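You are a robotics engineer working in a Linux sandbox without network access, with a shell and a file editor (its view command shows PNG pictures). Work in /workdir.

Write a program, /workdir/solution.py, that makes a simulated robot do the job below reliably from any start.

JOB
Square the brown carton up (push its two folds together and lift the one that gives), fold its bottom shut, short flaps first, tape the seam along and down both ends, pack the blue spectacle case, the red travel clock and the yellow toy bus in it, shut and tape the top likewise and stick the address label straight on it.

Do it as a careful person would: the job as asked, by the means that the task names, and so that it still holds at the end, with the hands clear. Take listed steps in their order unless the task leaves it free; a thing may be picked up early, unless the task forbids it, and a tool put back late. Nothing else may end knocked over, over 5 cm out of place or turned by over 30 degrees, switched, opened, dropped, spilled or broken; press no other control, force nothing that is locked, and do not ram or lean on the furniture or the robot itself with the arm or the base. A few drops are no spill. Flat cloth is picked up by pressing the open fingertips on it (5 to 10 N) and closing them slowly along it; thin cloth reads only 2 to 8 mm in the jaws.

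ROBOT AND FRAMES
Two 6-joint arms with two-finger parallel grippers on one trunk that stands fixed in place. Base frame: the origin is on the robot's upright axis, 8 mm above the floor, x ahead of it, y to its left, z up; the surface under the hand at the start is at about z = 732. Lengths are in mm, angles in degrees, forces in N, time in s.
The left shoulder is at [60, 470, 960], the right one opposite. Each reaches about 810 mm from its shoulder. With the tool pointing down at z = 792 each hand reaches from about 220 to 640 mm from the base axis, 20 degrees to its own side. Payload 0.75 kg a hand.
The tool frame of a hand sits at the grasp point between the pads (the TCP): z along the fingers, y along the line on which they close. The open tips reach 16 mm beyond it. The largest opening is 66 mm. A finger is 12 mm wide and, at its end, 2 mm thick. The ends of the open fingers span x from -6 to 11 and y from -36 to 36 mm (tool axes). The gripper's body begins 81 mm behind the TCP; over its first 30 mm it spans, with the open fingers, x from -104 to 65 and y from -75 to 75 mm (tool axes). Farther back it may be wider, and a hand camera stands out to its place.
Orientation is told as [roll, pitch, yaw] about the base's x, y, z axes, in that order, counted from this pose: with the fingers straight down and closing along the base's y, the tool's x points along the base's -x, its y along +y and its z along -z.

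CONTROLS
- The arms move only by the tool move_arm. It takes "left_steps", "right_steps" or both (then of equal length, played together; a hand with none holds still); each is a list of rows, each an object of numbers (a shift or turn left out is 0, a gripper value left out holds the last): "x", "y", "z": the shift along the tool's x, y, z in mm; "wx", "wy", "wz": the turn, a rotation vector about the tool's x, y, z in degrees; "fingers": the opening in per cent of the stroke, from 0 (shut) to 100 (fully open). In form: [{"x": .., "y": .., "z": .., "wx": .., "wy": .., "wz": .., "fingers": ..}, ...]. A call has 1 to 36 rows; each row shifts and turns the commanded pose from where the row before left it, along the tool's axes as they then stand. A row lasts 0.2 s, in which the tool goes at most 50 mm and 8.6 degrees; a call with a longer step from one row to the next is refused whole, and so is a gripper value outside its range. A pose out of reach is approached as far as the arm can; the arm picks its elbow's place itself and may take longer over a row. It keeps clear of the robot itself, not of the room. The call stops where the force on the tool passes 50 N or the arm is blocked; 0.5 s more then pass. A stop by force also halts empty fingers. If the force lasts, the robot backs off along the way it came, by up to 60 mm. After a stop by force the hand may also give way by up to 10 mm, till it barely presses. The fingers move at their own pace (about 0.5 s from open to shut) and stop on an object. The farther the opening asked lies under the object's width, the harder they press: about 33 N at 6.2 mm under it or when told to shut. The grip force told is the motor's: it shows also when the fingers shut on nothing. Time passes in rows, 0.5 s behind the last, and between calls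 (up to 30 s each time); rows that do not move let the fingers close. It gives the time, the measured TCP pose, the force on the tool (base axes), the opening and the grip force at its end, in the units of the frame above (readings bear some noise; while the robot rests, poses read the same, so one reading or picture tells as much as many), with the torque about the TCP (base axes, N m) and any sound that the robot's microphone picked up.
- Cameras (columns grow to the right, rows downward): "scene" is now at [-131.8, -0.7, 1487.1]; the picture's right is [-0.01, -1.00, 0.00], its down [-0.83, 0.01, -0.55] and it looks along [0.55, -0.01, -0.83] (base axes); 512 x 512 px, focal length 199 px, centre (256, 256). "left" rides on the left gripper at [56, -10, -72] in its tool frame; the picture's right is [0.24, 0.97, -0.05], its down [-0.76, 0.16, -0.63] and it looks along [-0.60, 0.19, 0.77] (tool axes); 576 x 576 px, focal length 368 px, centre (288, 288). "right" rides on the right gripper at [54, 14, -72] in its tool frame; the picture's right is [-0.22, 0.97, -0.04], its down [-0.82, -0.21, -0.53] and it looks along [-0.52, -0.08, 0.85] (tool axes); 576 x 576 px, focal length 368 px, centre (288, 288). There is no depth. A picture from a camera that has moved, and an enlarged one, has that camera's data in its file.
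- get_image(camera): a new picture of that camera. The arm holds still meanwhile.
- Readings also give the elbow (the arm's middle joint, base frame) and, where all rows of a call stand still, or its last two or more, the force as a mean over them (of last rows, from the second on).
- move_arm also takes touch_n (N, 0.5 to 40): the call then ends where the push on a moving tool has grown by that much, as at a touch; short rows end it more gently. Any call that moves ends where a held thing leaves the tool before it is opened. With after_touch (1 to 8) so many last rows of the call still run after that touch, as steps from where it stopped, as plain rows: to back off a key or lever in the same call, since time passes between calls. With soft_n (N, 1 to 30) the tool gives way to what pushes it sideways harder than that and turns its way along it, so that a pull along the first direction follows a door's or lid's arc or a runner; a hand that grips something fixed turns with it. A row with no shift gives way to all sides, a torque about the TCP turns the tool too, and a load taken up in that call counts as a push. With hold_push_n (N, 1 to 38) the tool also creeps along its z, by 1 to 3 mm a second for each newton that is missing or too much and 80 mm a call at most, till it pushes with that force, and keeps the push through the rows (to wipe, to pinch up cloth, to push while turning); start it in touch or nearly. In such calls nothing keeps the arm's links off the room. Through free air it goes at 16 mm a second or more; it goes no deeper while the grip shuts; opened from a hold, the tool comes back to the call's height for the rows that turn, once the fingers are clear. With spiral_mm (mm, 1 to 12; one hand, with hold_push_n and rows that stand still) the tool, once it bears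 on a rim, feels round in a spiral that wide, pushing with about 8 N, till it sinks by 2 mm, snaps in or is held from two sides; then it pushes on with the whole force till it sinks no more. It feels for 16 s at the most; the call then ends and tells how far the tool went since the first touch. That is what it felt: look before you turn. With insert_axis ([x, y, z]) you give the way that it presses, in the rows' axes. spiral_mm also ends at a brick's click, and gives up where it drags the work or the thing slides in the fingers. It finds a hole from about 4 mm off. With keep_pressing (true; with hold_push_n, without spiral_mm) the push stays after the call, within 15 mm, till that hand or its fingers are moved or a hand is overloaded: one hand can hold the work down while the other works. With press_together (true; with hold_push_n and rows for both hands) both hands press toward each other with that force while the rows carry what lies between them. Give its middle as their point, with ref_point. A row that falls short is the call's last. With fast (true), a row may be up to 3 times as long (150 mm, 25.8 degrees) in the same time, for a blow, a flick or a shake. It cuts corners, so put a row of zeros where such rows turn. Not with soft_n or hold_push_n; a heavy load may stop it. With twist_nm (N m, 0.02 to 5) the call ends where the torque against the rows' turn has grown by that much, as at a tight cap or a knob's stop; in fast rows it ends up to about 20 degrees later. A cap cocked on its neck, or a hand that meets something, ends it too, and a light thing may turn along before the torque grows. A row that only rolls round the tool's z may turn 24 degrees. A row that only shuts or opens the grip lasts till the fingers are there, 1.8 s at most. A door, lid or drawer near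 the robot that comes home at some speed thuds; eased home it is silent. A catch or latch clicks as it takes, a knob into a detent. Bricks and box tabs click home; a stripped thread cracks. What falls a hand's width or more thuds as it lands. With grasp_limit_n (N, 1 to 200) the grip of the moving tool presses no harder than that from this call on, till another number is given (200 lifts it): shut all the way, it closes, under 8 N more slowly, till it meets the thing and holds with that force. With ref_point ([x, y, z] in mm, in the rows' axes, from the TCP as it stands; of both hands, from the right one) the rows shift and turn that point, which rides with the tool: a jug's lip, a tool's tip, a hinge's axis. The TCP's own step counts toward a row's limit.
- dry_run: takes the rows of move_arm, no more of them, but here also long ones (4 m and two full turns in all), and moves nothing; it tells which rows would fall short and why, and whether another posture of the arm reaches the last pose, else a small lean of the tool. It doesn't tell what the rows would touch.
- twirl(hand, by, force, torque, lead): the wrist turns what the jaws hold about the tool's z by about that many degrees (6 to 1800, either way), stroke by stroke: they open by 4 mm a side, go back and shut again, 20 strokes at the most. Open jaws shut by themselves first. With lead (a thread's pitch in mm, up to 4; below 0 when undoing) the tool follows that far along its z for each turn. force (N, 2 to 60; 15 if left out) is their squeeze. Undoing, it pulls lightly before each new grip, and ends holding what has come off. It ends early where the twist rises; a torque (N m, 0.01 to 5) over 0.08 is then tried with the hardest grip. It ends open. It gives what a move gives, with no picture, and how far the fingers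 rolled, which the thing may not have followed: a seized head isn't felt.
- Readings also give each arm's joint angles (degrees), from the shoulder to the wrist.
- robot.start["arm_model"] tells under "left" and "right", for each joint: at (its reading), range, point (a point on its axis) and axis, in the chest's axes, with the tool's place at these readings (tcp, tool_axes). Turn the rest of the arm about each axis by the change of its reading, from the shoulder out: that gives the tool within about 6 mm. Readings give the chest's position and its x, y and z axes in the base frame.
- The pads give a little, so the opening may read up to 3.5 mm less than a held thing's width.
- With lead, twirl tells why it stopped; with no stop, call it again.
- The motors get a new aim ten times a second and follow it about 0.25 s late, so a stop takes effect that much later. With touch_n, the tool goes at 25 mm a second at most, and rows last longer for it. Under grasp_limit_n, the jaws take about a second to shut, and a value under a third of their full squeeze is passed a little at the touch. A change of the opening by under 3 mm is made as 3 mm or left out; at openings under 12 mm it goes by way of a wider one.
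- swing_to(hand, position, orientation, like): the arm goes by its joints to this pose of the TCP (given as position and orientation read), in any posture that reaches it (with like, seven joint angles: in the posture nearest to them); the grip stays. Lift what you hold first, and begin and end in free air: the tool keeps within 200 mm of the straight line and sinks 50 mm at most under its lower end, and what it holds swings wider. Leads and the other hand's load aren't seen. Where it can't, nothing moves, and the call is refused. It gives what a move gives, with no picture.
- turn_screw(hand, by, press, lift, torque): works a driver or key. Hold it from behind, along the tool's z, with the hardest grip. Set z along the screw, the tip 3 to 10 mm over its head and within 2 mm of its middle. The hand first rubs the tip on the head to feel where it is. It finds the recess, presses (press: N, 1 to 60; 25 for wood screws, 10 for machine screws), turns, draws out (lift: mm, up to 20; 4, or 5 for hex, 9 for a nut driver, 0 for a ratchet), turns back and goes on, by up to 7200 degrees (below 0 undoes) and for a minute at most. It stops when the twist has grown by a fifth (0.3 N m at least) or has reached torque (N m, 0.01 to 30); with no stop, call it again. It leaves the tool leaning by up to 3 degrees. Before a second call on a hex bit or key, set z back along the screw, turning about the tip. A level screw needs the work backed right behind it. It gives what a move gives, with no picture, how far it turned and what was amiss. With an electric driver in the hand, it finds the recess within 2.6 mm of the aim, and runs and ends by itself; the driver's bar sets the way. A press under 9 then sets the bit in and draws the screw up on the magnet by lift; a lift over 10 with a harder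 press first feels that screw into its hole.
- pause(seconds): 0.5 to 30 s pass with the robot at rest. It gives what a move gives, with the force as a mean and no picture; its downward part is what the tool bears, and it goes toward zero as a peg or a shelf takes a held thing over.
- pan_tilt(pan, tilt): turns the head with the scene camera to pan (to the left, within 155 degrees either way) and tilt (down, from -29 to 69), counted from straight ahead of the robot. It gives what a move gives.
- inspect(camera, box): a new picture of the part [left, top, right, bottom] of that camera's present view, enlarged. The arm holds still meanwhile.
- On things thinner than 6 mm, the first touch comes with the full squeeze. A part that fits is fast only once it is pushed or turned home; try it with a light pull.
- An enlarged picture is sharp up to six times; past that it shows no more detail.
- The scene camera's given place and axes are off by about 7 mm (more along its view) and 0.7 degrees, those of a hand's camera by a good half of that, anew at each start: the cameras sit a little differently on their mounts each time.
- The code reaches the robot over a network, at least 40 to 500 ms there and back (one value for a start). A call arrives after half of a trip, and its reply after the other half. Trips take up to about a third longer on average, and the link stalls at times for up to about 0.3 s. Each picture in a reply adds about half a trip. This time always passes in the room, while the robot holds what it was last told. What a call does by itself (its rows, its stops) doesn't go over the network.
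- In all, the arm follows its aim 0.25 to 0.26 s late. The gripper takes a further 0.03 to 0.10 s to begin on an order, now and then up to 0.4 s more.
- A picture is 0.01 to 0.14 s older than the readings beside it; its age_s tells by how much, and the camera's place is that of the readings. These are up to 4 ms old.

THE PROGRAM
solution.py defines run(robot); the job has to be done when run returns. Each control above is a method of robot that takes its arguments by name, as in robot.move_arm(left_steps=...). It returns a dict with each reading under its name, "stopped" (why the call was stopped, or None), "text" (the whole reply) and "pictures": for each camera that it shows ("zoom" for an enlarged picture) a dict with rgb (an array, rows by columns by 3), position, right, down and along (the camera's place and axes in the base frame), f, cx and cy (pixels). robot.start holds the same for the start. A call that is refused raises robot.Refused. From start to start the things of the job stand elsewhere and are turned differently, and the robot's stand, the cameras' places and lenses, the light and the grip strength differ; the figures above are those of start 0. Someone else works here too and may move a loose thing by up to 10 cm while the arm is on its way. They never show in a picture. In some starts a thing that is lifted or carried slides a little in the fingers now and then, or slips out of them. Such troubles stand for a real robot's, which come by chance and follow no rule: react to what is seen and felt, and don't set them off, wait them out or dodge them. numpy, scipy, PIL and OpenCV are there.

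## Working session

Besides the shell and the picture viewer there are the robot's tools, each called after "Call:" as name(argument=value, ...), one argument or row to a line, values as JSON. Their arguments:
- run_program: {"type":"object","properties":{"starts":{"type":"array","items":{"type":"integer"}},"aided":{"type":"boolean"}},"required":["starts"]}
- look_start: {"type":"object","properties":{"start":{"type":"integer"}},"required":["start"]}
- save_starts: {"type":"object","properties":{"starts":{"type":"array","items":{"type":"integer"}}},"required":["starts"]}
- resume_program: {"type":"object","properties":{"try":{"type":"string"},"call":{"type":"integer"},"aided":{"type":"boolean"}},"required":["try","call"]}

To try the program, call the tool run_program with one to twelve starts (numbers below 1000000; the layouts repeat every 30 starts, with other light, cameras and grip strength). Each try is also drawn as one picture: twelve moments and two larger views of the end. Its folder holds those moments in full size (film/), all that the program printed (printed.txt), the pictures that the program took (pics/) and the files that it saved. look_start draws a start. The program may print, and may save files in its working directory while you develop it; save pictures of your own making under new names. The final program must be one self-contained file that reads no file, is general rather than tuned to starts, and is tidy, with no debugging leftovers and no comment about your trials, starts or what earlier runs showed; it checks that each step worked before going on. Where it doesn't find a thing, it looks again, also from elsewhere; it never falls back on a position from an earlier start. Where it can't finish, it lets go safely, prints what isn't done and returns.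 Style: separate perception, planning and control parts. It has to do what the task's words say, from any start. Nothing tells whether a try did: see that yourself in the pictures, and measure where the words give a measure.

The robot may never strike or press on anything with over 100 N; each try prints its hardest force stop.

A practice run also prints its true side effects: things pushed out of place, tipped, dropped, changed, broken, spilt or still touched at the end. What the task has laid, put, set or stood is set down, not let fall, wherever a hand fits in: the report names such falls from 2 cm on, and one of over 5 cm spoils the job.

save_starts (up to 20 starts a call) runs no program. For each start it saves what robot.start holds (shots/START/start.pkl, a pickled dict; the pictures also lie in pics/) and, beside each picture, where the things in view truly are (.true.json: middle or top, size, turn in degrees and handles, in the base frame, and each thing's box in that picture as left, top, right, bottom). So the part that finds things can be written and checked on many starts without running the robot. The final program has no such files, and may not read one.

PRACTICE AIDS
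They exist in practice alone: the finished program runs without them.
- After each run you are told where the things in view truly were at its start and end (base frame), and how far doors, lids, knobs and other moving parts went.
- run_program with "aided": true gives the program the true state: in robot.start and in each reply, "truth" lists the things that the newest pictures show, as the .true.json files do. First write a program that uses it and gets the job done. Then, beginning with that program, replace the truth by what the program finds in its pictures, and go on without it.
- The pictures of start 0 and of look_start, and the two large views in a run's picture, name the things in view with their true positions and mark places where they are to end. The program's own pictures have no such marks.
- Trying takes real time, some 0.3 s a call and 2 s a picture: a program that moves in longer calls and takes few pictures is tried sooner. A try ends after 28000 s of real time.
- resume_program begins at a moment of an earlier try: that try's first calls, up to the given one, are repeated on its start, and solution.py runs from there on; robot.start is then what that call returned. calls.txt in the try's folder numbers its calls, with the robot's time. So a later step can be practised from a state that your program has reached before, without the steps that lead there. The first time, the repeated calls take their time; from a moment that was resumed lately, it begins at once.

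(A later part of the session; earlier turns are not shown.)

Call:
run_program(
  starts=[1,4,6,9,12,15,20,21,23,27],
  aided=true,
)

```text
start 1: the program ran to its end; ended at 37 s after 28 calls; force stops 0; side effects: none; picture: runs/047_start1/film.png
truly, at the start (base frame, mm): brown carton middle [354.0, -271.0, 740.0], turned -58.0 degrees; blue spectacle case middle [379.0, 180.0, 756.0], turned -50.0 degrees; brown carton inside top [316.0, -294.0, 812.0], turned -58.0 degrees; red travel clock middle [481.0, 92.0, 751.0], turned -58.0 degrees; yellow toy bus middle [360.0, -28.0, 757.0], turned -12.0 degrees; address label middle [475.0, -39.0, 814.0], turned -88.0 degrees; brown carton front bottom flap middle [281.0, -317.0, 740.0], turned to 0.0 degrees (shut 90.0, open 0.0); brown carton left bottom flap middle [265.0, -285.0, 747.0], turned to 0.0 degrees (shut 90.0, open 0.0); brown carton left wall middle [335.0, -241.0, 747.0], turned to 2.0 degrees (shut 90.0, open 0.0); brown carton back bottom flap middle [355.0, -435.0, 749.0], turned to 0.0 degrees (shut 90.0, open 0.0); label feeder middle [501.0, -38.0, 776.0], turned -88.0 degrees; brown carton back wall middle [428.0, -389.0, 749.0], turned to 178.0 degrees (shut 90.0, open 0.0); brown carton left top flap middle [405.0, -197.0, 747.0], turned to 0.0 degrees (shut 90.0, open 0.0); brown carton front top flap middle [427.0, -225.0, 740.0], turned to 0.0 degrees (shut 90.0, open 0.0); brown carton back top flap middle [501.0, -344.0, 749.0], turned to 0.0 degrees (shut 90.0, open 0.0); red tape gun middle [395.0, -605.0, 767.0], turned 20.0 degrees
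truly, at the end (base frame, mm): brown carton middle [354.0, -271.0, 740.0], turned -58.0 degrees; blue spectacle case middle [379.0, 180.0, 756.0], turned -50.0 degrees; brown carton inside top [316.0, -294.0, 812.0], turned -58.0 degrees; red travel clock middle [481.0, 92.0, 751.0], turned -58.0 degrees; yellow toy bus middle [360.0, -28.0, 757.0], turned -12.0 degrees; address label middle [475.0, -39.0, 814.0], turned -88.0 degrees
truly, parts that move: brown carton front bottom flap turns from 90 (shut) to 0 (open) degrees: 0 at the start, 0 to 0 on the way, 0 at the end; brown carton left bottom flap turns from 90 (shut) to 0 (open) degrees: 0 at the start, 0 to 0 on the way, 0 at the end; brown carton left wall turns from 90 (shut) to 0 (open) degrees: 2 at the start, 2 to 2 on the way, 2 at the end; brown carton back bottom flap turns from 90 (shut) to 0 (open) degrees: 0 at the start, 0 to 0 on the way, 0 at the end; brown carton back wall turns from 90 (shut) to 0 (open) degrees: 178 at the start, 178 to 178 on the way, 178 at the end; brown carton left top flap turns from 90 (shut) to 0 (open) degrees: 0 at the start, 0 to 0 on the way, 0 at the end; brown carton front top flap turns from 90 (shut) to 0 (open) degrees: 0 at the start, 0 to 0 on the way, 0 at the end; brown carton back top flap turns from 90 (shut) to 0 (open) degrees: 0 at the start, 0 to 0 on the way, 0 at the end
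11 11 11 11 11 11 11 01

start 4: the program ran to its end; ended at 40 s after 28 calls; force stops 0; side effects: none; picture: runs/047_start4/film.png
truly, at the start (base frame, mm): blue spectacle case middle [367.0, 374.0, 760.0], turned -109.0 degrees; brown carton inside top [400.0, 7.0, 816.0], turned -138.0 degrees; red travel clock middle [483.0, 356.0, 756.0], turned -135.0 degrees; yellow toy bus middle [307.0, 162.0, 764.0], turned 124.0 degrees; address label middle [456.0, 172.0, 818.0], turned -75.0 degrees; label feeder middle [481.0, 179.0, 780.0], turned -75.0 degrees; brown carton back bottom flap middle [267.0, -55.0, 753.0], turned to 0.0 degrees (shut 90.0, open 0.0); brown carton back wall middle [324.0, -119.0, 753.0], turned to 178.0 degrees (shut 90.0, open 0.0); brown carton front bottom flap middle [372.0, 38.0, 744.0], turned to 0.0 degrees (shut 90.0, open 0.0); brown carton left bottom flap middle [401.0, 59.0, 750.0], turned to 0.0 degrees (shut 90.0, open 0.0); brown carton left wall middle [455.0, -3.0, 750.0], turned to 2.0 degrees (shut 90.0, open 0.0); brown carton back top flap middle [382.0, -184.0, 753.0], turned to 0.0 degrees (shut 90.0, open 0.0); brown carton front top flap middle [486.0, -91.0, 744.0], turned to 0.0 degrees (shut 90.0, open 0.0); brown carton left top flap middle [510.0, -65.0, 750.0], turned to 0.0 degrees (shut 90.0, open 0.0)
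truly, at the end (base frame, mm): blue spectacle case middle [367.0, 374.0, 760.0], turned -109.0 degrees; red travel clock middle [483.0, 356.0, 756.0], turned -135.0 degrees; address label middle [456.0, 172.0, 818.0], turned -75.0 degrees
truly, parts that move: brown carton back bottom flap turns from 90 (shut) to 0 (open) degrees: 0 at the start, 0 to 0 on the way, 0 at the end; brown carton back wall turns from 90 (shut) to 0 (open) degrees: 178 at the start, 178 to 178 on the way, 178 at the end; brown carton front bottom flap turns from 90 (shut) to 0 (open) degrees: 0 at the start, 0 to 0 on the way, 0 at the end; brown carton left bottom flap turns from 90 (shut) to 0 (open) degrees: 0 at the start, 0 to 0 on the way, 0 at the end; brown carton left wall turns from 90 (shut) to 0 (open) degrees: 2 at the start, 2 to 2 on the way, 2 at the end; brown carton back top flap turns from 90 (shut) to 0 (open) degrees: 0 at the start, 0 to 0 on the way, 0 at the end; brown carton front top flap turns from 90 (shut) to 0 (open) degrees: 0 at the start, 0 to 0 on the way, 0 at the end; brown carton left top flap turns from 90 (shut) to 0 (open) degrees: 0 at the start, 0 to 0 on the way, 0 at the end
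01 11 11 11 11 11 11 11

start 6: the program ran to its end; ended at 45 s after 28 calls; force stops 0; side effects: none; picture: runs/047_start6/film.png
truly, at the start (base frame, mm): brown carton middle [453.0, -69.0, 736.0], turned -77.0 degrees; blue spectacle case middle [570.0, 219.0, 751.0], turned 59.0 degrees; brown carton inside top [409.0, -79.0, 807.0], turned -77.0 degrees; red travel clock middle [398.0, 332.0, 747.0], turned -32.0 degrees; yellow toy bus middle [454.0, 198.0, 753.0], turned -152.0 degrees; address label middle [596.0, 51.0, 809.0], turned -87.0 degrees; brown carton left bottom flap middle [364.0, -53.0, 742.0], turned to 0.0 degrees (shut 90.0, open 0.0); brown carton front bottom flap middle [368.0, -88.0, 736.0], turned to 0.0 degrees (shut 90.0, open 0.0); brown carton left wall middle [445.0, -35.0, 742.0], turned to 2.0 degrees (shut 90.0, open 0.0); brown carton back bottom flap middle [399.0, -225.0, 744.0], turned to 0.0 degrees (shut 90.0, open 0.0); brown carton back wall middle [483.0, -206.0, 744.0], turned to 178.0 degrees (shut 90.0, open 0.0); brown carton left top flap middle [525.0, -17.0, 742.0], turned to 0.0 degrees (shut 90.0, open 0.0); brown carton front top flap middle [537.0, -50.0, 736.0], turned to 0.0 degrees (shut 90.0, open 0.0); brown carton back top flap middle [568.0, -187.0, 744.0], turned to 0.0 degrees (shut 90.0, open 0.0); label feeder middle [622.0, 53.0, 771.0], turned -87.0 degrees
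truly, at the end (base frame, mm): brown carton middle [453.0, -69.0, 736.0], turned -77.0 degrees; blue spectacle case middle [570.0, 219.0, 751.0], turned 59.0 degrees; red travel clock middle [398.0, 332.0, 747.0], turned -32.0 degrees; yellow toy bus middle [454.0, 198.0, 753.0], turned -152.0 degrees; address label middle [596.0, 51.0, 809.0], turned -87.0 degrees
truly, parts that move: brown carton left bottom flap turns from 90 (shut) to 0 (open) degrees: 0 at the start, 0 to 0 on the way, 0 at the end; brown carton front bottom flap turns from 90 (shut) to 0 (open) degrees: 0 at the start, 0 to 0 on the way, 0 at the end; brown carton left wall turns from 90 (shut) to 0 (open) degrees: 2 at the start, 2 to 2 on the way, 2 at the end; brown carton back bottom flap turns from 90 (shut) to 0 (open) degrees: 0 at the start, 0 to 0 on the way, 0 at the end; brown carton back wall turns from 90 (shut) to 0 (open) degrees: 178 at the start, 178 to 178 on the way, 178 at the end; brown carton left top flap turns from 90 (shut) to 0 (open) degrees: 0 at the start, 0 to 0 on the way, 0 at the end; brown carton front top flap turns from 90 (shut) to 0 (open) degrees: 0 at the start, 0 to 0 on the way, 0 at the end; brown carton back top flap turns from 90 (shut) to 0 (open) degrees: 0 at the start, 0 to 0 on the way, 0 at the end
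10 11 11 01 11 11 11 11

start 9: the program ran to its end; ended at 36 s after 28 calls; force stops 0; side effects: none; picture: runs/047_start9/film.png
truly, at the start (base frame, mm): blue spectacle case middle [614.0, 78.0, 766.0], turned -123.0 degrees; brown carton inside top [293.0, -297.0, 821.0], turned -81.0 degrees; red travel clock middle [352.0, -25.0, 761.0], turned -89.0 degrees; yellow toy bus middle [421.0, -69.0, 768.0], turned -115.0 degrees; address label middle [549.0, -136.0, 823.0], turned -74.0 degrees; brown carton back wall middle [360.0, -427.0, 758.0], turned to 178.0 degrees (shut 90.0, open 0.0); brown carton back top flap middle [445.0, -413.0, 758.0], turned to 0.0 degrees (shut 90.0, open 0.0); brown carton front top flap middle [423.0, -275.0, 749.0], turned to 0.0 degrees (shut 90.0, open 0.0); brown carton left wall middle [332.0, -255.0, 756.0], turned to 2.0 degrees (shut 90.0, open 0.0); brown carton left top flap middle [413.0, -241.0, 756.0], turned to 0.0 degrees (shut 90.0, open 0.0); brown carton back bottom flap middle [275.0, -442.0, 758.0], turned to 0.0 degrees (shut 90.0, open 0.0); brown carton front bottom flap middle [252.0, -303.0, 749.0], turned to 0.0 degrees (shut 90.0, open 0.0); brown carton left bottom flap middle [250.0, -268.0, 756.0], turned to 0.0 degrees (shut 90.0, open 0.0); label feeder middle [574.0, -129.0, 785.0], turned -74.0 degrees; parcel leaflet middle [696.0, -523.0, 880.0], turned -108.0 degrees; red tape gun middle [309.0, -702.0, 777.0], turned 48.0 degrees
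truly, at the end (base frame, mm): brown carton middle [337.0, -289.0, 749.0], turned -81.0 degrees; blue spectacle case middle [614.0, 78.0, 766.0], turned -123.0 degrees; brown carton inside top [293.0, -297.0, 821.0], turned -81.0 degrees; red travel clock middle [352.0, -25.0, 761.0], turned -89.0 degrees; yellow toy bus middle [421.0, -69.0, 768.0], turned -115.0 degrees; address label middle [549.0, -136.0, 823.0], turned -74.0 degrees; brown carton left wall middle [332.0, -255.0, 756.0], turned to 2.0 degrees (shut 90.0, open 0.0); brown carton left top flap middle [413.0, -241.0, 756.0], turned to 0.0 degrees (shut 90.0, open 0.0); brown carton left bottom flap middle [250.0, -268.0, 756.0], turned to 0.0 degrees (shut 90.0, open 0.0); brown carton front top flap middle [423.0, -275.0, 749.0], turned to 0.0 degrees (shut 90.0, open 0.0); brown carton front bottom flap middle [252.0, -303.0, 749.0], turned to 0.0 degrees (shut 90.0, open 0.0); label feeder middle [574.0, -129.0, 785.0], turned -74.0 degrees; brown carton back wall middle [360.0, -427.0, 758.0], turned to 178.0 degrees (shut 90.0, open 0.0); brown carton back top flap middle [445.0, -413.0, 758.0], turned to 0.0 degrees (shut 90.0, open 0.0); brown carton back bottom flap middle [275.0, -442.0, 758.0], turned to 0.0 degrees (shut 90.0, open 0.0)
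truly, parts that move: brown carton back wall turns from 90 (shut) to 0 (open) degrees: 178 at the start, 178 to 178 on the way, 178 at the end; brown carton back top flap turns from 90 (shut) to 0 (open) degrees: 0 at the start, 0 to 0 on the way, 0 at the end; brown carton front top flap turns from 90 (shut) to 0 (open) degrees: 0 at the start, 0 to 0 on the way, 0 at the end; brown carton left wall turns from 90 (shut) to 0 (open) degrees: 2 at the start, 2 to 2 on the way, 2 at the end; brown carton left top flap turns from 90 (shut) to 0 (open) degrees: 0 at the start, 0 to 0 on the way, 0 at the end; brown carton back bottom flap turns from 90 (shut) to 0 (open) degrees: 0 at the start, 0 to 0 on the way, 0 at the end; brown carton front bottom flap turns from 90 (shut) to 0 (open) degrees: 0 at the start, 0 to 0 on the way, 0 at the end; brown carton left bottom flap turns from 90 (shut) to 0 (open) degrees: 0 at the start, 0 to 0 on the way, 0 at the end
11 11 11 10 11 11 11 11

start 12: the program ran to its end; ended at 38 s after 28 calls; force stops 0; side effects: none; picture: runs/047_start12/film.png
truly, at the start (base frame, mm): brown carton middle [365.0, -114.0, 743.0], turned -84.0 degrees; blue spectacle case middle [412.0, 321.0, 761.0], turned 117.0 degrees; brown carton inside top [320.0, -119.0, 815.0], turned -84.0 degrees; red travel clock middle [386.0, 110.0, 754.0], turned 55.0 degrees; yellow toy bus middle [562.0, 364.0, 762.0], turned -8.0 degrees; address label middle [594.0, 112.0, 817.0], turned -130.0 degrees; brown carton left wall middle [361.0, -79.0, 750.0], turned to 2.0 degrees (shut 90.0, open 0.0); brown carton left bottom flap middle [279.0, -88.0, 750.0], turned to 0.0 degrees (shut 90.0, open 0.0); brown carton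 front bottom flap middle [279.0, -124.0, 743.0], turned to 0.0 degrees (shut 90.0, open 0.0); brown carton left top flap middle [443.0, -70.0, 750.0], turned to 0.0 degrees (shut 90.0, open 0.0); brown carton front top flap middle [450.0, -104.0, 743.0], turned to 0.0 degrees (shut 90.0, open 0.0); brown carton back wall middle [380.0, -253.0, 752.0], turned to 178.0 degrees (shut 90.0, open 0.0); brown carton back bottom flap middle [295.0, -263.0, 752.0], turned to 0.0 degrees (shut 90.0, open 0.0); brown carton back top flap middle [466.0, -243.0, 752.0], turned to 0.0 degrees (shut 90.0, open 0.0); label feeder middle [614.0, 96.0, 779.0], turned -130.0 degrees; red tape gun middle [479.0, -459.0, 770.0], turned 8.0 degrees
truly, at the end (base frame, mm): brown carton middle [365.0, -114.0, 743.0], turned -84.0 degrees; blue spectacle case middle [412.0, 321.0, 761.0], turned 117.0 degrees; brown carton inside top [320.0, -119.0, 815.0], turned -84.0 degrees; red travel clock middle [386.0, 110.0, 754.0], turned 55.0 degrees; yellow toy bus middle [562.0, 364.0, 762.0], turned -8.0 degrees; address label middle [594.0, 112.0, 817.0], turned -130.0 degrees
truly, parts that move: brown carton left wall turns from 90 (shut) to 0 (open) degrees: 2 at the start, 2 to 2 on the way, 2 at the end; brown carton left bottom flap turns from 90 (shut) to 0 (open) degrees: 0 at the start, 0 to 0 on the way, 0 at the end; brown carton front bottom flap turns from 90 (shut) to 0 (open) degrees: 0 at the start, 0 to 0 on the way, 0 at the end; brown carton left top flap turns from 90 (shut) to 0 (open) degrees: 0 at the start, 0 to 0 on the way, 0 at the end; brown carton front top flap turns from 90 (shut) to 0 (open) degrees: 0 at the start, 0 to 0 on the way, 0 at the end;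 brown carton back wall turns from 90 (shut) to 0 (open) degrees: 178 at the start, 178 to 178 on the way, 178 at the end; brown carton back bottom flap turns from 90 (shut) to 0 (open) degrees: 0 at the start, 0 to 0 on the way, 0 at the end; brown carton back top flap turns from 90 (shut) to 0 (open) degrees: 0 at the start, 0 to 0 on the way, 0 at the end
10 11 11 11 01 11 01 11

start 15: the program ran to its end; ended at 47 s after 28 calls; force stops 0; side effects: none; picture: runs/047_start15/film.png
truly, at the start (base frame, mm): blue spectacle case middle [322.0, -76.0, 764.0], turned -120.0 degrees; brown carton inside top [233.0, -404.0, 820.0], turned -111.0 degrees; red travel clock middle [584.0, 41.0, 761.0], turned -32.0 degrees; yellow toy bus middle [463.0, -9.0, 766.0], turned 85.0 degrees; address label middle [534.0, -173.0, 822.0], turned -110.0 degrees; brown carton left top flap middle [364.0, -416.0, 755.0], turned to 0.0 degrees (shut 90.0, open 0.0); brown carton front top flap middle [356.0, -451.0, 748.0], turned to 0.0 degrees (shut 90.0, open 0.0); brown carton left wall middle [287.0, -387.0, 755.0], turned to 2.0 degrees (shut 90.0, open 0.0); brown carton left bottom flap middle [210.0, -358.0, 755.0], turned to 0.0 degrees (shut 90.0, open 0.0); brown carton back top flap middle [306.0, -581.0, 757.0], turned to 0.0 degrees (shut 90.0, open 0.0); brown carton back wall middle [225.0, -551.0, 757.0], turned to 178.0 degrees (shut 90.0, open 0.0); parcel leaflet middle [680.0, -509.0, 879.0], turned -102.0 degrees; label feeder middle [559.0, -182.0, 784.0], turned -110.0 degrees; red tape gun middle [280.0, -753.0, 776.0], turned -47.0 degrees
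truly, at the end (base frame, mm): brown carton middle [275.0, -420.0, 748.0], turned -111.0 degrees; blue spectacle case middle [322.0, -76.0, 764.0], turned -120.0 degrees; brown carton inside top [233.0, -404.0, 820.0], turned -111.0 degrees; red travel clock middle [584.0, 41.0, 761.0], turned -32.0 degrees; yellow toy bus middle [463.0, -9.0, 766.0], turned 85.0 degrees; address label middle [534.0, -173.0, 822.0], turned -110.0 degrees
truly, parts that move: brown carton left top flap turns from 90 (shut) to 0 (open) degrees: 0 at the start, 0 to 0 on the way, 0 at the end; brown carton front top flap turns from 90 (shut) to 0 (open) degrees: 0 at the start, 0 to 0 on the way, 0 at the end; brown carton left wall turns from 90 (shut) to 0 (open) degrees: 2 at the start, 2 to 2 on the way, 2 at the end; brown carton left bottom flap turns from 90 (shut) to 0 (open) degrees: 0 at the start, 0 to 0 on the way, 0 at the end; brown carton back top flap turns from 90 (shut) to 0 (open) degrees: 0 at the start, 0 to 0 on the way, 0 at the end; brown carton back wall turns from 90 (shut) to 0 (open) degrees: 178 at the start, 178 to 178 on the way, 178 at the end
11 11 11 10 11 11 11 11

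start 20: the program ran to its end; ended at 37 s after 28 calls; force stops 0; side effects: none; picture: runs/047_start20/film.png
truly, at the start (base frame, mm): brown carton middle [463.0, -174.0, 749.0], turned -72.0 degrees; blue spectacle case middle [442.0, 22.0, 764.0], turned -80.0 degrees; brown carton inside top [421.0, -188.0, 821.0], turned -72.0 degrees; red travel clock middle [424.0, 174.0, 759.0], turned -30.0 degrees; yellow toy bus middle [630.0, 321.0, 766.0], turned -26.0 degrees; address label middle [596.0, 77.0, 822.0], turned -83.0 degrees; brown carton left bottom flap middle [374.0, -167.0, 755.0], turned to 0.0 degrees (shut 90.0, open 0.0); brown carton front bottom flap middle [381.0, -201.0, 749.0], turned to 0.0 degrees (shut 90.0, open 0.0); brown carton left wall middle [452.0, -141.0, 755.0], turned to 2.0 degrees (shut 90.0, open 0.0); label feeder middle [621.0, 81.0, 784.0], turned -83.0 degrees; brown carton left top flap middle [530.0, -115.0, 755.0], turned to 0.0 degrees (shut 90.0, open 0.0); brown carton back bottom flap middle [425.0, -334.0, 757.0], turned to 0.0 degrees (shut 90.0, open 0.0); brown carton front top flap middle [545.0, -147.0, 749.0], turned to 0.0 degrees (shut 90.0, open 0.0); brown carton back wall middle [507.0, -307.0, 757.0], turned to 178.0 degrees (shut 90.0, open 0.0); brown carton back top flap middle [589.0, -280.0, 757.0], turned to 0.0 degrees (shut 90.0, open 0.0)
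truly, at the end (base frame, mm): brown carton middle [463.0, -174.0, 749.0], turned -72.0 degrees; blue spectacle case middle [442.0, 22.0, 764.0], turned -80.0 degrees; brown carton inside top [421.0, -188.0, 821.0], turned -72.0 degrees; red travel clock middle [424.0, 174.0, 759.0], turned -30.0 degrees; yellow toy bus middle [630.0, 321.0, 766.0], turned -26.0 degrees; address label middle [596.0, 77.0, 822.0], turned -83.0 degrees
truly, parts that move: brown carton left bottom flap turns from 90 (shut) to 0 (open) degrees: 0 at the start, 0 to 0 on the way, 0 at the end; brown carton front bottom flap turns from 90 (shut) to 0 (open) degrees: 0 at the start, 0 to 0 on the way, 0 at the end; brown carton left wall turns from 90 (shut) to 0 (open) degrees: 2 at the start, 2 to 2 on the way, 2 at the end; brown carton left top flap turns from 90 (shut) to 0 (open) degrees: 0 at the start, 0 to 0 on the way, 0 at the end; brown carton back bottom flap turns from 90 (shut) to 0 (open) degrees: 0 at the start, 0 to 0 on the way, 0 at the end; brown carton front top flap turns from 90 (shut) to 0 (open) degrees: 0 at the start, 0 to 0 on the way, 0 at the end; brown carton back wall turns from 90 (shut) to 0 (open) degrees: 178 at the start, 178 to 178 on the way, 178 at the end; brown carton back top flap turns from 90 (shut) to 0 (open) degrees: 0 at the start, 0 to 0 on the way, 0 at the end
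11 11 11 11 11 11 11 11

start 21: the program ran to its end; ended at 38 s after 28 calls; force stops 0; side effects: none; picture: runs/047_start21/film.png
truly, at the start (base frame, mm): brown carton middle [355.0, -214.0, 750.0], turned -102.0 degrees; blue spectacle case middle [334.0, 212.0, 767.0], turned 177.0 degrees; brown carton inside top [311.0, -204.0, 821.0], turned -102.0 degrees; red travel clock middle [407.0, 109.0, 762.0], turned 96.0 degrees; yellow toy bus middle [313.0, -32.0, 770.0], turned -117.0 degrees; address label middle [508.0, -74.0, 823.0], turned -108.0 degrees; label feeder middle [533.0, -81.0, 785.0], turned -108.0 degrees; brown carton back top flap middle [409.0, -369.0, 759.0], turned to 0.0 degrees (shut 90.0, open 0.0); brown carton back wall middle [325.0, -350.0, 759.0], turned to 178.0 degrees (shut 90.0, open 0.0); brown carton left bottom flap middle [282.0, -162.0, 756.0], turned to 0.0 degrees (shut 90.0, open 0.0); brown carton front top flap middle [439.0, -232.0, 750.0], turned to 0.0 degrees (shut 90.0, open 0.0); brown carton left top flap middle [443.0, -197.0, 756.0], turned to 0.0 degrees (shut 90.0, open 0.0); brown carton left wall middle [362.0, -179.0, 756.0], turned to 2.0 degrees (shut 90.0, open 0.0); brown carton back bottom flap middle [241.0, -332.0, 759.0], turned to 0.0 degrees (shut 90.0, open 0.0); brown carton front bottom flap middle [270.0, -195.0, 750.0], turned to 0.0 degrees (shut 90.0, open 0.0); parcel leaflet middle [585.0, -498.0, 881.0], turned -103.0 degrees
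truly, at the end (base frame, mm): brown carton middle [355.0, -214.0, 750.0], turned -102.0 degrees; blue spectacle case middle [334.0, 212.0, 767.0], turned 177.0 degrees; brown carton inside top [311.0, -204.0, 821.0], turned -102.0 degrees; red travel clock middle [407.0, 109.0, 762.0], turned 96.0 degrees; yellow toy bus middle [313.0, -32.0, 770.0], turned -117.0 degrees; address label middle [508.0, -74.0, 823.0], turned -108.0 degrees
truly, parts that move: brown carton back top flap turns from 90 (shut) to 0 (open) degrees: 0 at the start, 0 to 0 on the way, 0 at the end; brown carton back wall turns from 90 (shut) to 0 (open) degrees: 178 at the start, 178 to 178 on the way, 178 at the end; brown carton left bottom flap turns from 90 (shut) to 0 (open) degrees: 0 at the start, 0 to 0 on the way, 0 at the end; brown carton front top flap turns from 90 (shut) to 0 (open) degrees: 0 at the start, 0 to 0 on the way, 0 at the end; brown carton left top flap turns from 90 (shut) to 0 (open) degrees: 0 at the start, 0 to 0 on the way, 0 at the end; brown carton left wall turns from 90 (shut) to 0 (open) degrees: 2 at the start, 2 to 2 on the way, 2 at the end; brown carton back bottom flap turns from 90 (shut) to 0 (open) degrees: 0 at the start, 0 to 0 on the way, 0 at the end; brown carton front bottom flap turns from 90 (shut) to 0 (open) degrees: 0 at the start, 0 to 0 on the way, 0 at the end
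11 11 11 11 10 11 11 11

start 23: the program ran to its end; ended at 39 s after 28 calls; force stops 0; side effects: none; picture: runs/047_start23/film.png
truly, at the start (base frame, mm): blue spectacle case middle [397.0, 141.0, 762.0], turned 157.0 degrees; brown carton inside top [426.0, -117.0, 818.0], turned -124.0 degrees; red travel clock middle [514.0, 229.0, 757.0], turned -85.0 degrees; yellow toy bus middle [326.0, -53.0, 764.0], turned 30.0 degrees; address label middle [549.0, 64.0, 819.0], turned -79.0 degrees; brown carton front bottom flap middle [391.0, -93.0, 746.0], turned to 0.0 degrees (shut 90.0, open 0.0); brown carton back bottom flap middle [312.0, -208.0, 755.0], turned to 0.0 degrees (shut 90.0, open 0.0); brown carton left bottom flap middle [414.0, -66.0, 752.0], turned to 0.0 degrees (shut 90.0, open 0.0); brown carton back wall middle [383.0, -257.0, 755.0], turned to 178.0 degrees (shut 90.0, open 0.0); brown carton left wall middle [482.0, -113.0, 752.0], turned to 2.0 degrees (shut 90.0, open 0.0); brown carton front top flap middle [534.0, -191.0, 746.0], turned to 0.0 degrees (shut 90.0, open 0.0); brown carton back top flap middle [454.0, -306.0, 755.0], turned to 0.0 degrees (shut 90.0, open 0.0); brown carton left top flap middle [550.0, -160.0, 752.0], turned to 0.0 degrees (shut 90.0, open 0.0); label feeder middle [575.0, 69.0, 782.0], turned -79.0 degrees; parcel leaflet middle [709.0, -425.0, 877.0], turned -85.0 degrees
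truly, at the end (base frame, mm): brown carton inside top [426.0, -117.0, 818.0], turned -124.0 degrees; yellow toy bus middle [326.0, -53.0, 764.0], turned 30.0 degrees; address label middle [549.0, 64.0, 819.0], turned -79.0 degrees
truly, parts that move: brown carton front bottom flap turns from 90 (shut) to 0 (open) degrees: 0 at the start, 0 to 0 on the way, 0 at the end; brown carton back bottom flap turns from 90 (shut) to 0 (open) degrees: 0 at the start, 0 to 0 on the way, 0 at the end; brown carton left bottom flap turns from 90 (shut) to 0 (open) degrees: 0 at the start, 0 to 0 on the way, 0 at the end; brown carton back wall turns from 90 (shut) to 0 (open) degrees: 178 at the start, 178 to 178 on the way, 178 at the end; brown carton left wall turns from 90 (shut) to 0 (open) degrees: 2 at the start, 2 to 2 on the way, 2 at the end; brown carton front top flap turns from 90 (shut) to 0 (open) degrees: 0 at the start, 0 to 0 on the way, 0 at the end; brown carton back top flap turns from 90 (shut) to 0 (open) degrees: 0 at the start, 0 to 0 on the way, 0 at the end; brown carton left top flap turns from 90 (shut) to 0 (open) degrees: 0 at the start, 0 to 0 on the way, 0 at the end
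11 11 11 11 11 11 11 11

start 27: the program ran to its end; ended at 49 s after 28 calls; force stops 0; side effects: none; picture: runs/047_start27/film.png
truly, at the start (base frame, mm): brown carton middle [387.0, -181.0, 738.0], turned -86.0 degrees; blue spectacle case middle [361.0, 254.0, 756.0], turned -29.0 degrees; brown carton inside top [342.0, -184.0, 810.0], turned -86.0 degrees; red travel clock middle [587.0, 147.0, 750.0], turned 139.0 degrees; yellow toy bus middle [356.0, -12.0, 757.0], turned -134.0 degrees; address label middle [557.0, -7.0, 812.0], turned -92.0 degrees; brown carton left bottom flap middle [302.0, -152.0, 745.0], turned to 0.0 degrees (shut 90.0, open 0.0); brown carton left wall middle [384.0, -146.0, 745.0], turned to 2.0 degrees (shut 90.0, open 0.0); brown carton front bottom flap middle [300.0, -187.0, 738.0], turned to 0.0 degrees (shut 90.0, open 0.0); brown carton left top flap middle [466.0, -140.0, 745.0], turned to 0.0 degrees (shut 90.0, open 0.0); brown carton back bottom flap middle [311.0, -327.0, 747.0], turned to 0.0 degrees (shut 90.0, open 0.0); brown carton front top flap middle [473.0, -175.0, 738.0], turned to 0.0 degrees (shut 90.0, open 0.0); brown carton back wall middle [397.0, -320.0, 747.0], turned to 178.0 degrees (shut 90.0, open 0.0); brown carton back top flap middle [483.0, -314.0, 747.0], turned to 0.0 degrees (shut 90.0, open 0.0); label feeder middle [583.0, -8.0, 774.0], turned -92.0 degrees
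truly, at the end (base frame, mm): brown carton middle [387.0, -181.0, 738.0], turned -86.0 degrees; blue spectacle case middle [361.0, 254.0, 756.0], turned -29.0 degrees; brown carton inside top [342.0, -184.0, 810.0], turned -86.0 degrees; red travel clock middle [587.0, 147.0, 750.0], turned 139.0 degrees; yellow toy bus middle [356.0, -12.0, 757.0], turned -134.0 degrees; address label middle [557.0, -7.0, 812.0], turned -92.0 degrees
truly, parts that move: brown carton left bottom flap turns from 90 (shut) to 0 (open) degrees: 0 at the start, 0 to 0 on the way, 0 at the end; brown carton left wall turns from 90 (shut) to 0 (open) degrees: 2 at the start, 2 to 2 on the way, 2 at the end; brown carton front bottom flap turns from 90 (shut) to 0 (open) degrees: 0 at the start, 0 to 0 on the way, 0 at the end; brown carton left top flap turns from 90 (shut) to 0 (open) degrees: 0 at the start, 0 to 0 on the way, 0 at the end; brown carton back bottom flap turns from 90 (shut) to 0 (open) degrees: 0 at the start, 0 to 0 on the way, 0 at the end; brown carton front top flap turns from 90 (shut) to 0 (open) degrees: 0 at the start, 0 to 0 on the way, 0 at the end; brown carton back wall turns from 90 (shut) to 0 (open) degrees: 178 at the start, 178 to 178 on the way, 178 at the end; brown carton back top flap turns from 90 (shut) to 0 (open) degrees: 0 at the start, 0 to 0 on the way, 0 at the end
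10 11 11 11 11 11 11 11
```

```bash
cd /workdir
grep run runs/047_start15/log.txt | tail -8 | cut -c1-170; for s in 1 4 15 27; do tail -1 runs/047_start$s/log.txt; done; cat >> dev/lib.py <<'EOF'
def load_pic(path,errors=None):
    d=pickle.load(open(path[:-4]+'.pkl','rb')); p=Picture(np.array(Image.open(path[:-4]+'.png')),Pose(*d['cam']),d['f'],d['c'])
    if errors is not None: p=p.corrected(errors)
    p.hidden=np.zeros((512,512),bool) if d['hidden'] is None else np.unpackbits(d['hidden']).reshape(512,512)>0; p.d=d
    return p
def f0(v): return np.round(np.asarray(v, float)).astype(int).tolist()
EOF
python3 - <<'EOF'
import sys; sys.path.insert(0,'/workdir/dev')
from lib import *
montage([load_pic(f).rgb[90:440] for f in sorted(glob.glob('runs/047*/p006*.png'))],4)
EOF
```

```text
#10 run L [330,90,881] sf[0,0,-1] F[-2,3,0] w66 R [321,-369,880] sf[-1,-1,0] F[0,-1,1] w66
#12 run L [299,-79,878] sf[1,-1,2] F[1,0,1] w66 R [301,-480,881] sf[-1,0,-1] F[0,1,1] w66
#14 run L [250,50,1001] sf[0,0,-1] F[-2,2,0] w66 R [320,-199,1000] sf[0,-1,0] F[-2,-1,-1] w66
#16 run L [391,140,880] sf[-1,0,0] F[0,0,1] w66 R [251,-80,1000] sf[-1,0,0] F[1,-1,1] w66
#18 run L [240,190,998] sf[0,0,2] F[2,0,0] w66 R [350,-90,879] sf[0,0,1] F[-3,-1,1] w66
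#20 run L [401,119,880] sf[-1,1,0] F[-3,3,0] w66 R [360,-181,881] sf[0,1,-1] F[0,0,-1] w66
#22 run L [300,250,880] sf[0,0,0] F[2,0,-1] w66 R [260,-131,1000] sf[0,1,0] F[-2,-3,-2] w66
#24 run L [300,-60,881] sf[0,0,-1] F[-2,2,1] w66 R [312,-510,881] sf[-2,0,-1] F[0,1,1] w66
[-3.3, -2.4, -2.9, 0.6, -0.3, 0.1, -0.9, -0.0, -0.1, 1.0, 3.8, 0.9, 0.6, 0.2, -0.0, -0.6, 0.7, 1.8]
[4.9, 2.0, -2.7, 0.2, -0.1, -0.3, 0.1, -0.1, 0.1, -0.3, -0.2, 0.8, 0.2, -0.1, -0.0, -0.3, 0.0, 0.6]
[4.2, -0.7, -5.5, 0.0, 0.5, -1.0, 0.9, 0.1, 0.7, -2.5, -0.1, 1.1, -0.6, -0.3, 0.7, 2.1, 0.2, -0.9]
[-6.3, -5.3, -4.2, -0.3, -0.2, 0.3, -0.8, -0.3, -0.2, 1.9, 1.9, -0.6, -0.3, -0.7, 0.2, 0.6, 1.4, -1.0]
```

View /workdir/tmp/m.png

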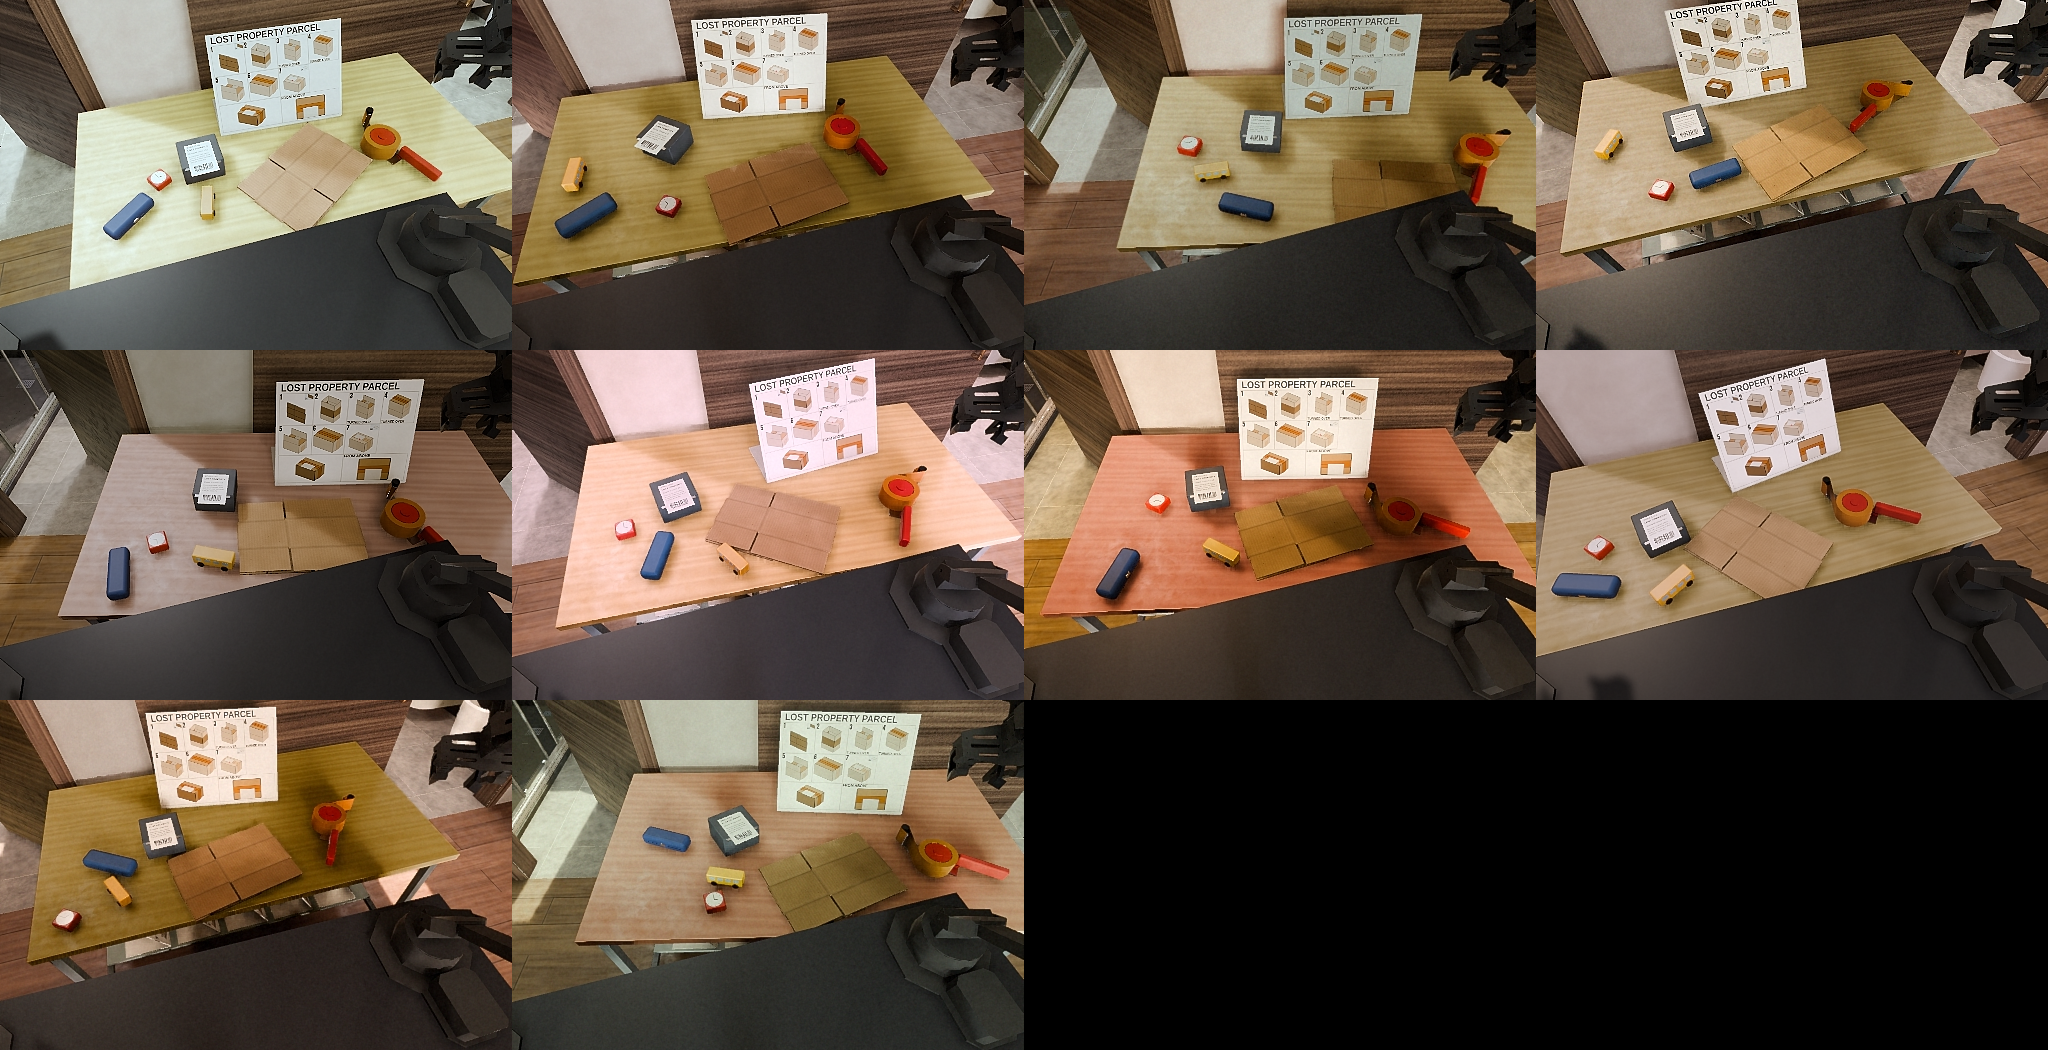

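```bash
cd /workdir; ls runs/035_start2/*.png runs/037_start2/*.png | xargs -n1 basename | tr '\n' ' '; python3 - <<'EOF'
import sys; sys.path.insert(0,'/workdir/dev')
from lib import *
ims=[]
def crop(p,c,half,n=400):
    u=p.project(c); h=half*p.scale(vec(*c)); M=np.array([[n/2/h,0,n/2-u[0]*n/2/h],[0,n/2/h,n/2-u[1]*n/2/h]]); return cv2.warpAffine(p.rgb,M,(n,n),flags=cv2.INTER_CUBIC)
for s in (1,20,4,23):
    p=load_pic(glob.glob(f'runs/047_start{s}/p009*.png')[0]); ims.append(crop(p,p.d['truth']['red tape gun']['centre'],170))
for s in (23,27):
    p=load_pic(glob.glob(f'runs/047_start{s}/p007*.png')[0]); T=p.d['truth']; a=[crop(p,T[n]['centre'],80,200) for n in ('yellow toy bus','red travel clock','blue spectacle case','address label')]; ims.append(np.vstack([np.hstack(a[:2]),np.hstack(a[2:])]))
for f in ('035_start2/r3','035_start2/c0','037_start2/a7','037_start2/a7l'):
    try: ims.append(cv2.resize(np.array(Image.open(f'runs/{f}.png')),(400,400),interpolation=cv2.INTER_AREA))
    except Exception as e: print(e)
montage(ims,5)
EOF
```

```text
b0l.png b1l.png c0.png c0l.png film.png r2.png r3.png s0.png s2.png a0l.png a1.png a1l.png a2.png a2l.png a3l.png a4l.png a5.png a5l.png a6.png a6l.png film.png rr.png s0.png Traceback (most recent call last):
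  File "<stdin>", line 7, in <module>
KeyError: 'red tape gun'
```

View /workdir/tmp/m.png

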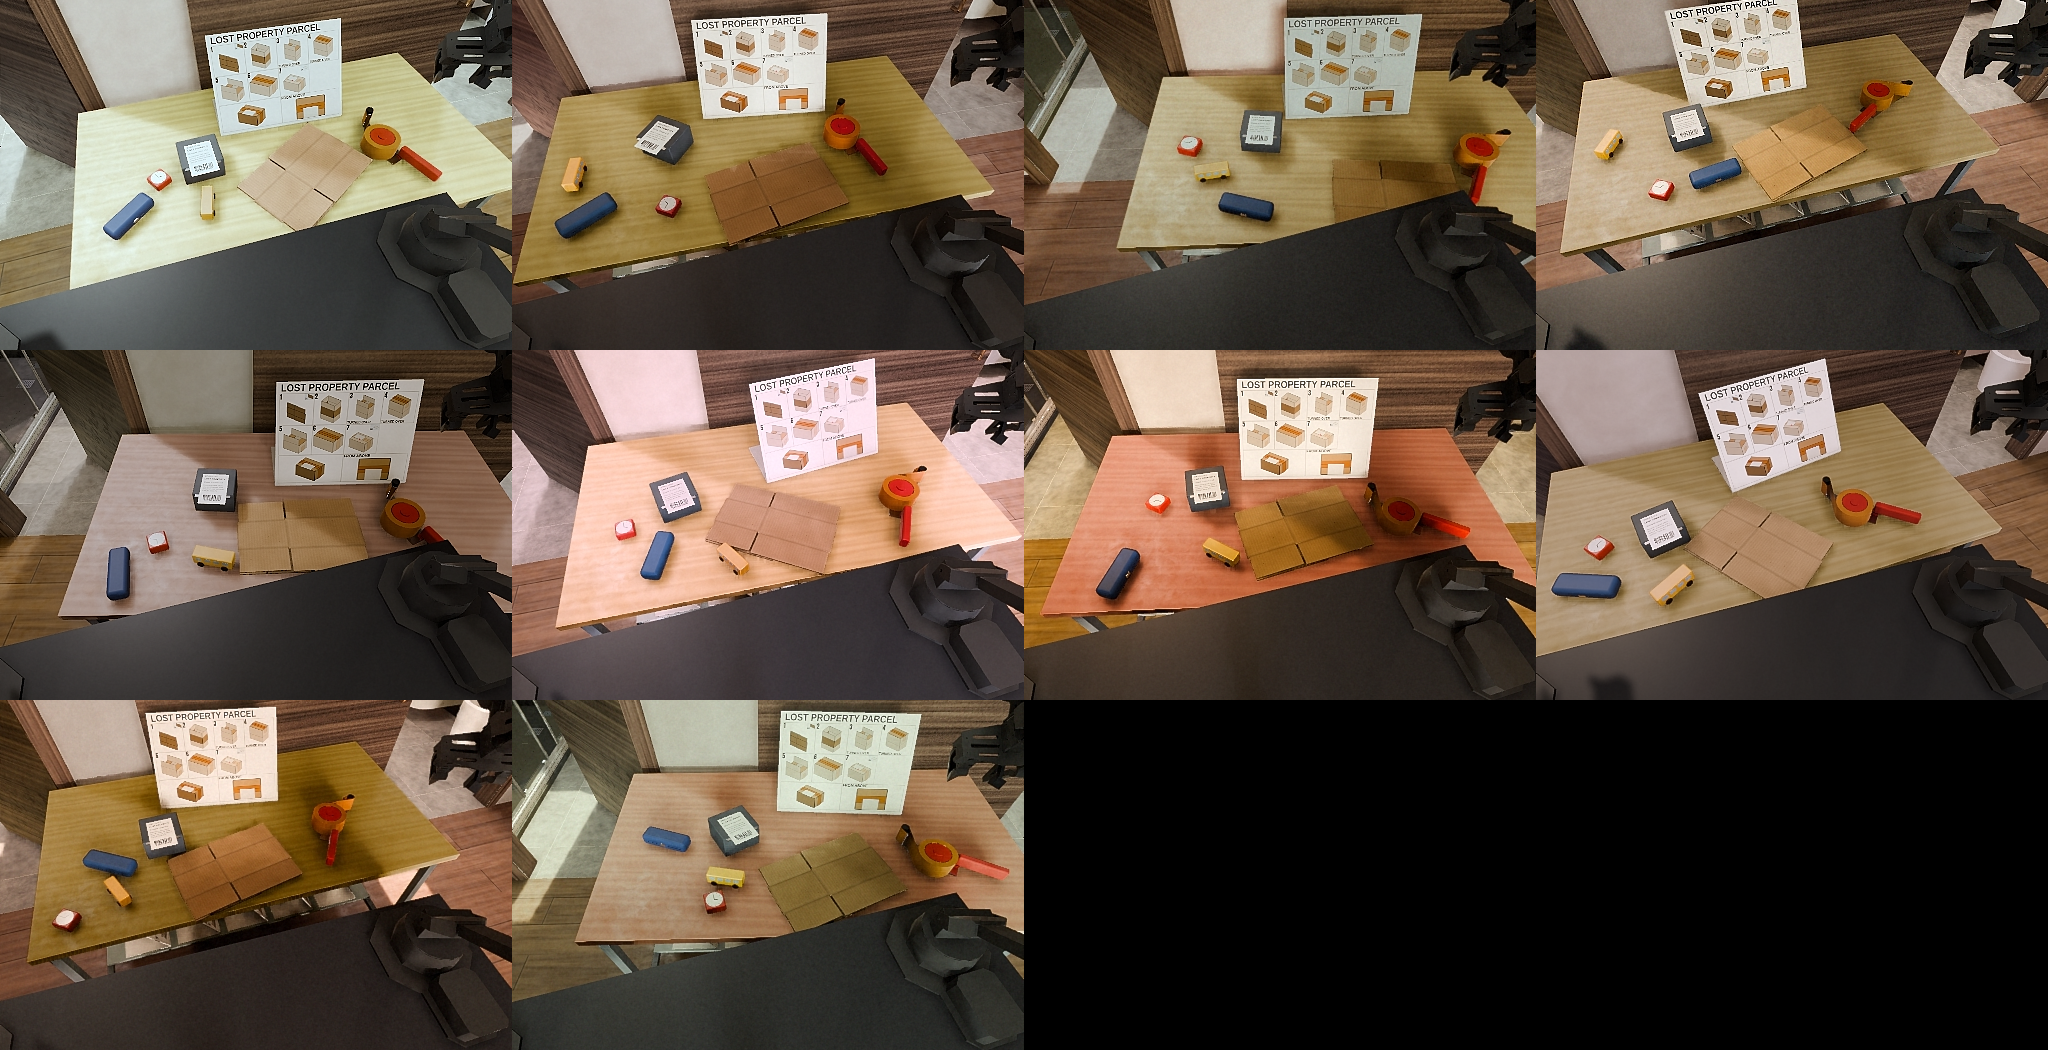

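```bash
cd /workdir; cat >> dev/lib.py <<'EOF'
def crop(p,c,half,n=400,im=None):
    u=p.project(c); h=half*p.scale(vec(*c)); M=np.array([[n/2/h,0,n/2-u[0]*n/2/h],[0,n/2/h,n/2-u[1]*n/2/h]]); return cv2.warpAffine(p.rgb if im is None else im,M,(n,n),flags=cv2.INTER_CUBIC)
def layout(s):
    from maps import tr
    T=tr(s%30)
    for f in glob.glob(f'/workdir/runs/047_start{s%30}/p00[6-9]*.pkl'): T.update(pickle.load(open(f,'rb'))['truth'])
    return T
def errors47(s): return np.array(eval(open(f'/workdir/runs/047_start{s}/log.txt').read().split('\n')[-2]))
EOF
rm tmp/m.png; python3 - <<'EOF'
import sys; sys.path.insert(0,'/workdir/dev')
from lib import *
ims=[]
G=[s for s in (1,4,6,9,12,15,20,21,23,27) if 'red tape gun' in layout(s)]; print(G,[list(load_pic(f).d['truth'])[:3] for f in sorted(glob.glob('runs/047_start4/p00[6-9]*.png'))])
for s,c in ((1,(395,-605,767)),(20,(600,-600,776)),(4,(440,-430,770)),(23,(420,-640,775))):
    p=load_pic(glob.glob(f'runs/047_start{s}/p009*.png')[0]); ims.append(crop(p,c,180))
for s in (23,27):
    p=load_pic(glob.glob(f'runs/047_start{s}/p007*.png')[0]); T=layout(s); a=[crop(p,T[n]['centre'],80,200) for n in ('yellow toy bus','red travel clock','blue spectacle case','address label')]; ims.append(np.vstack([np.hstack(a[:2]),np.hstack(a[2:])]))
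for f in ('035_start2/r3','035_start2/c0','037_start2/a6','037_start2/a6l'):
    ims.append(cv2.resize(np.array(Image.open(f'runs/{f}.png')),(400,400),interpolation=cv2.INTER_AREA))
montage(ims,5)
EOF
```

```text
[1, 4, 9, 12, 15, 21, 23, 27] [['blue spectacle case', 'brown carton inside', 'red travel clock'], ['blue spectacle case', 'brown carton inside', 'red travel clock'], ['blue spectacle case', 'brown carton inside', 'red travel clock'], ['blue spectacle case', 'brown carton inside', 'red travel clock']]
```

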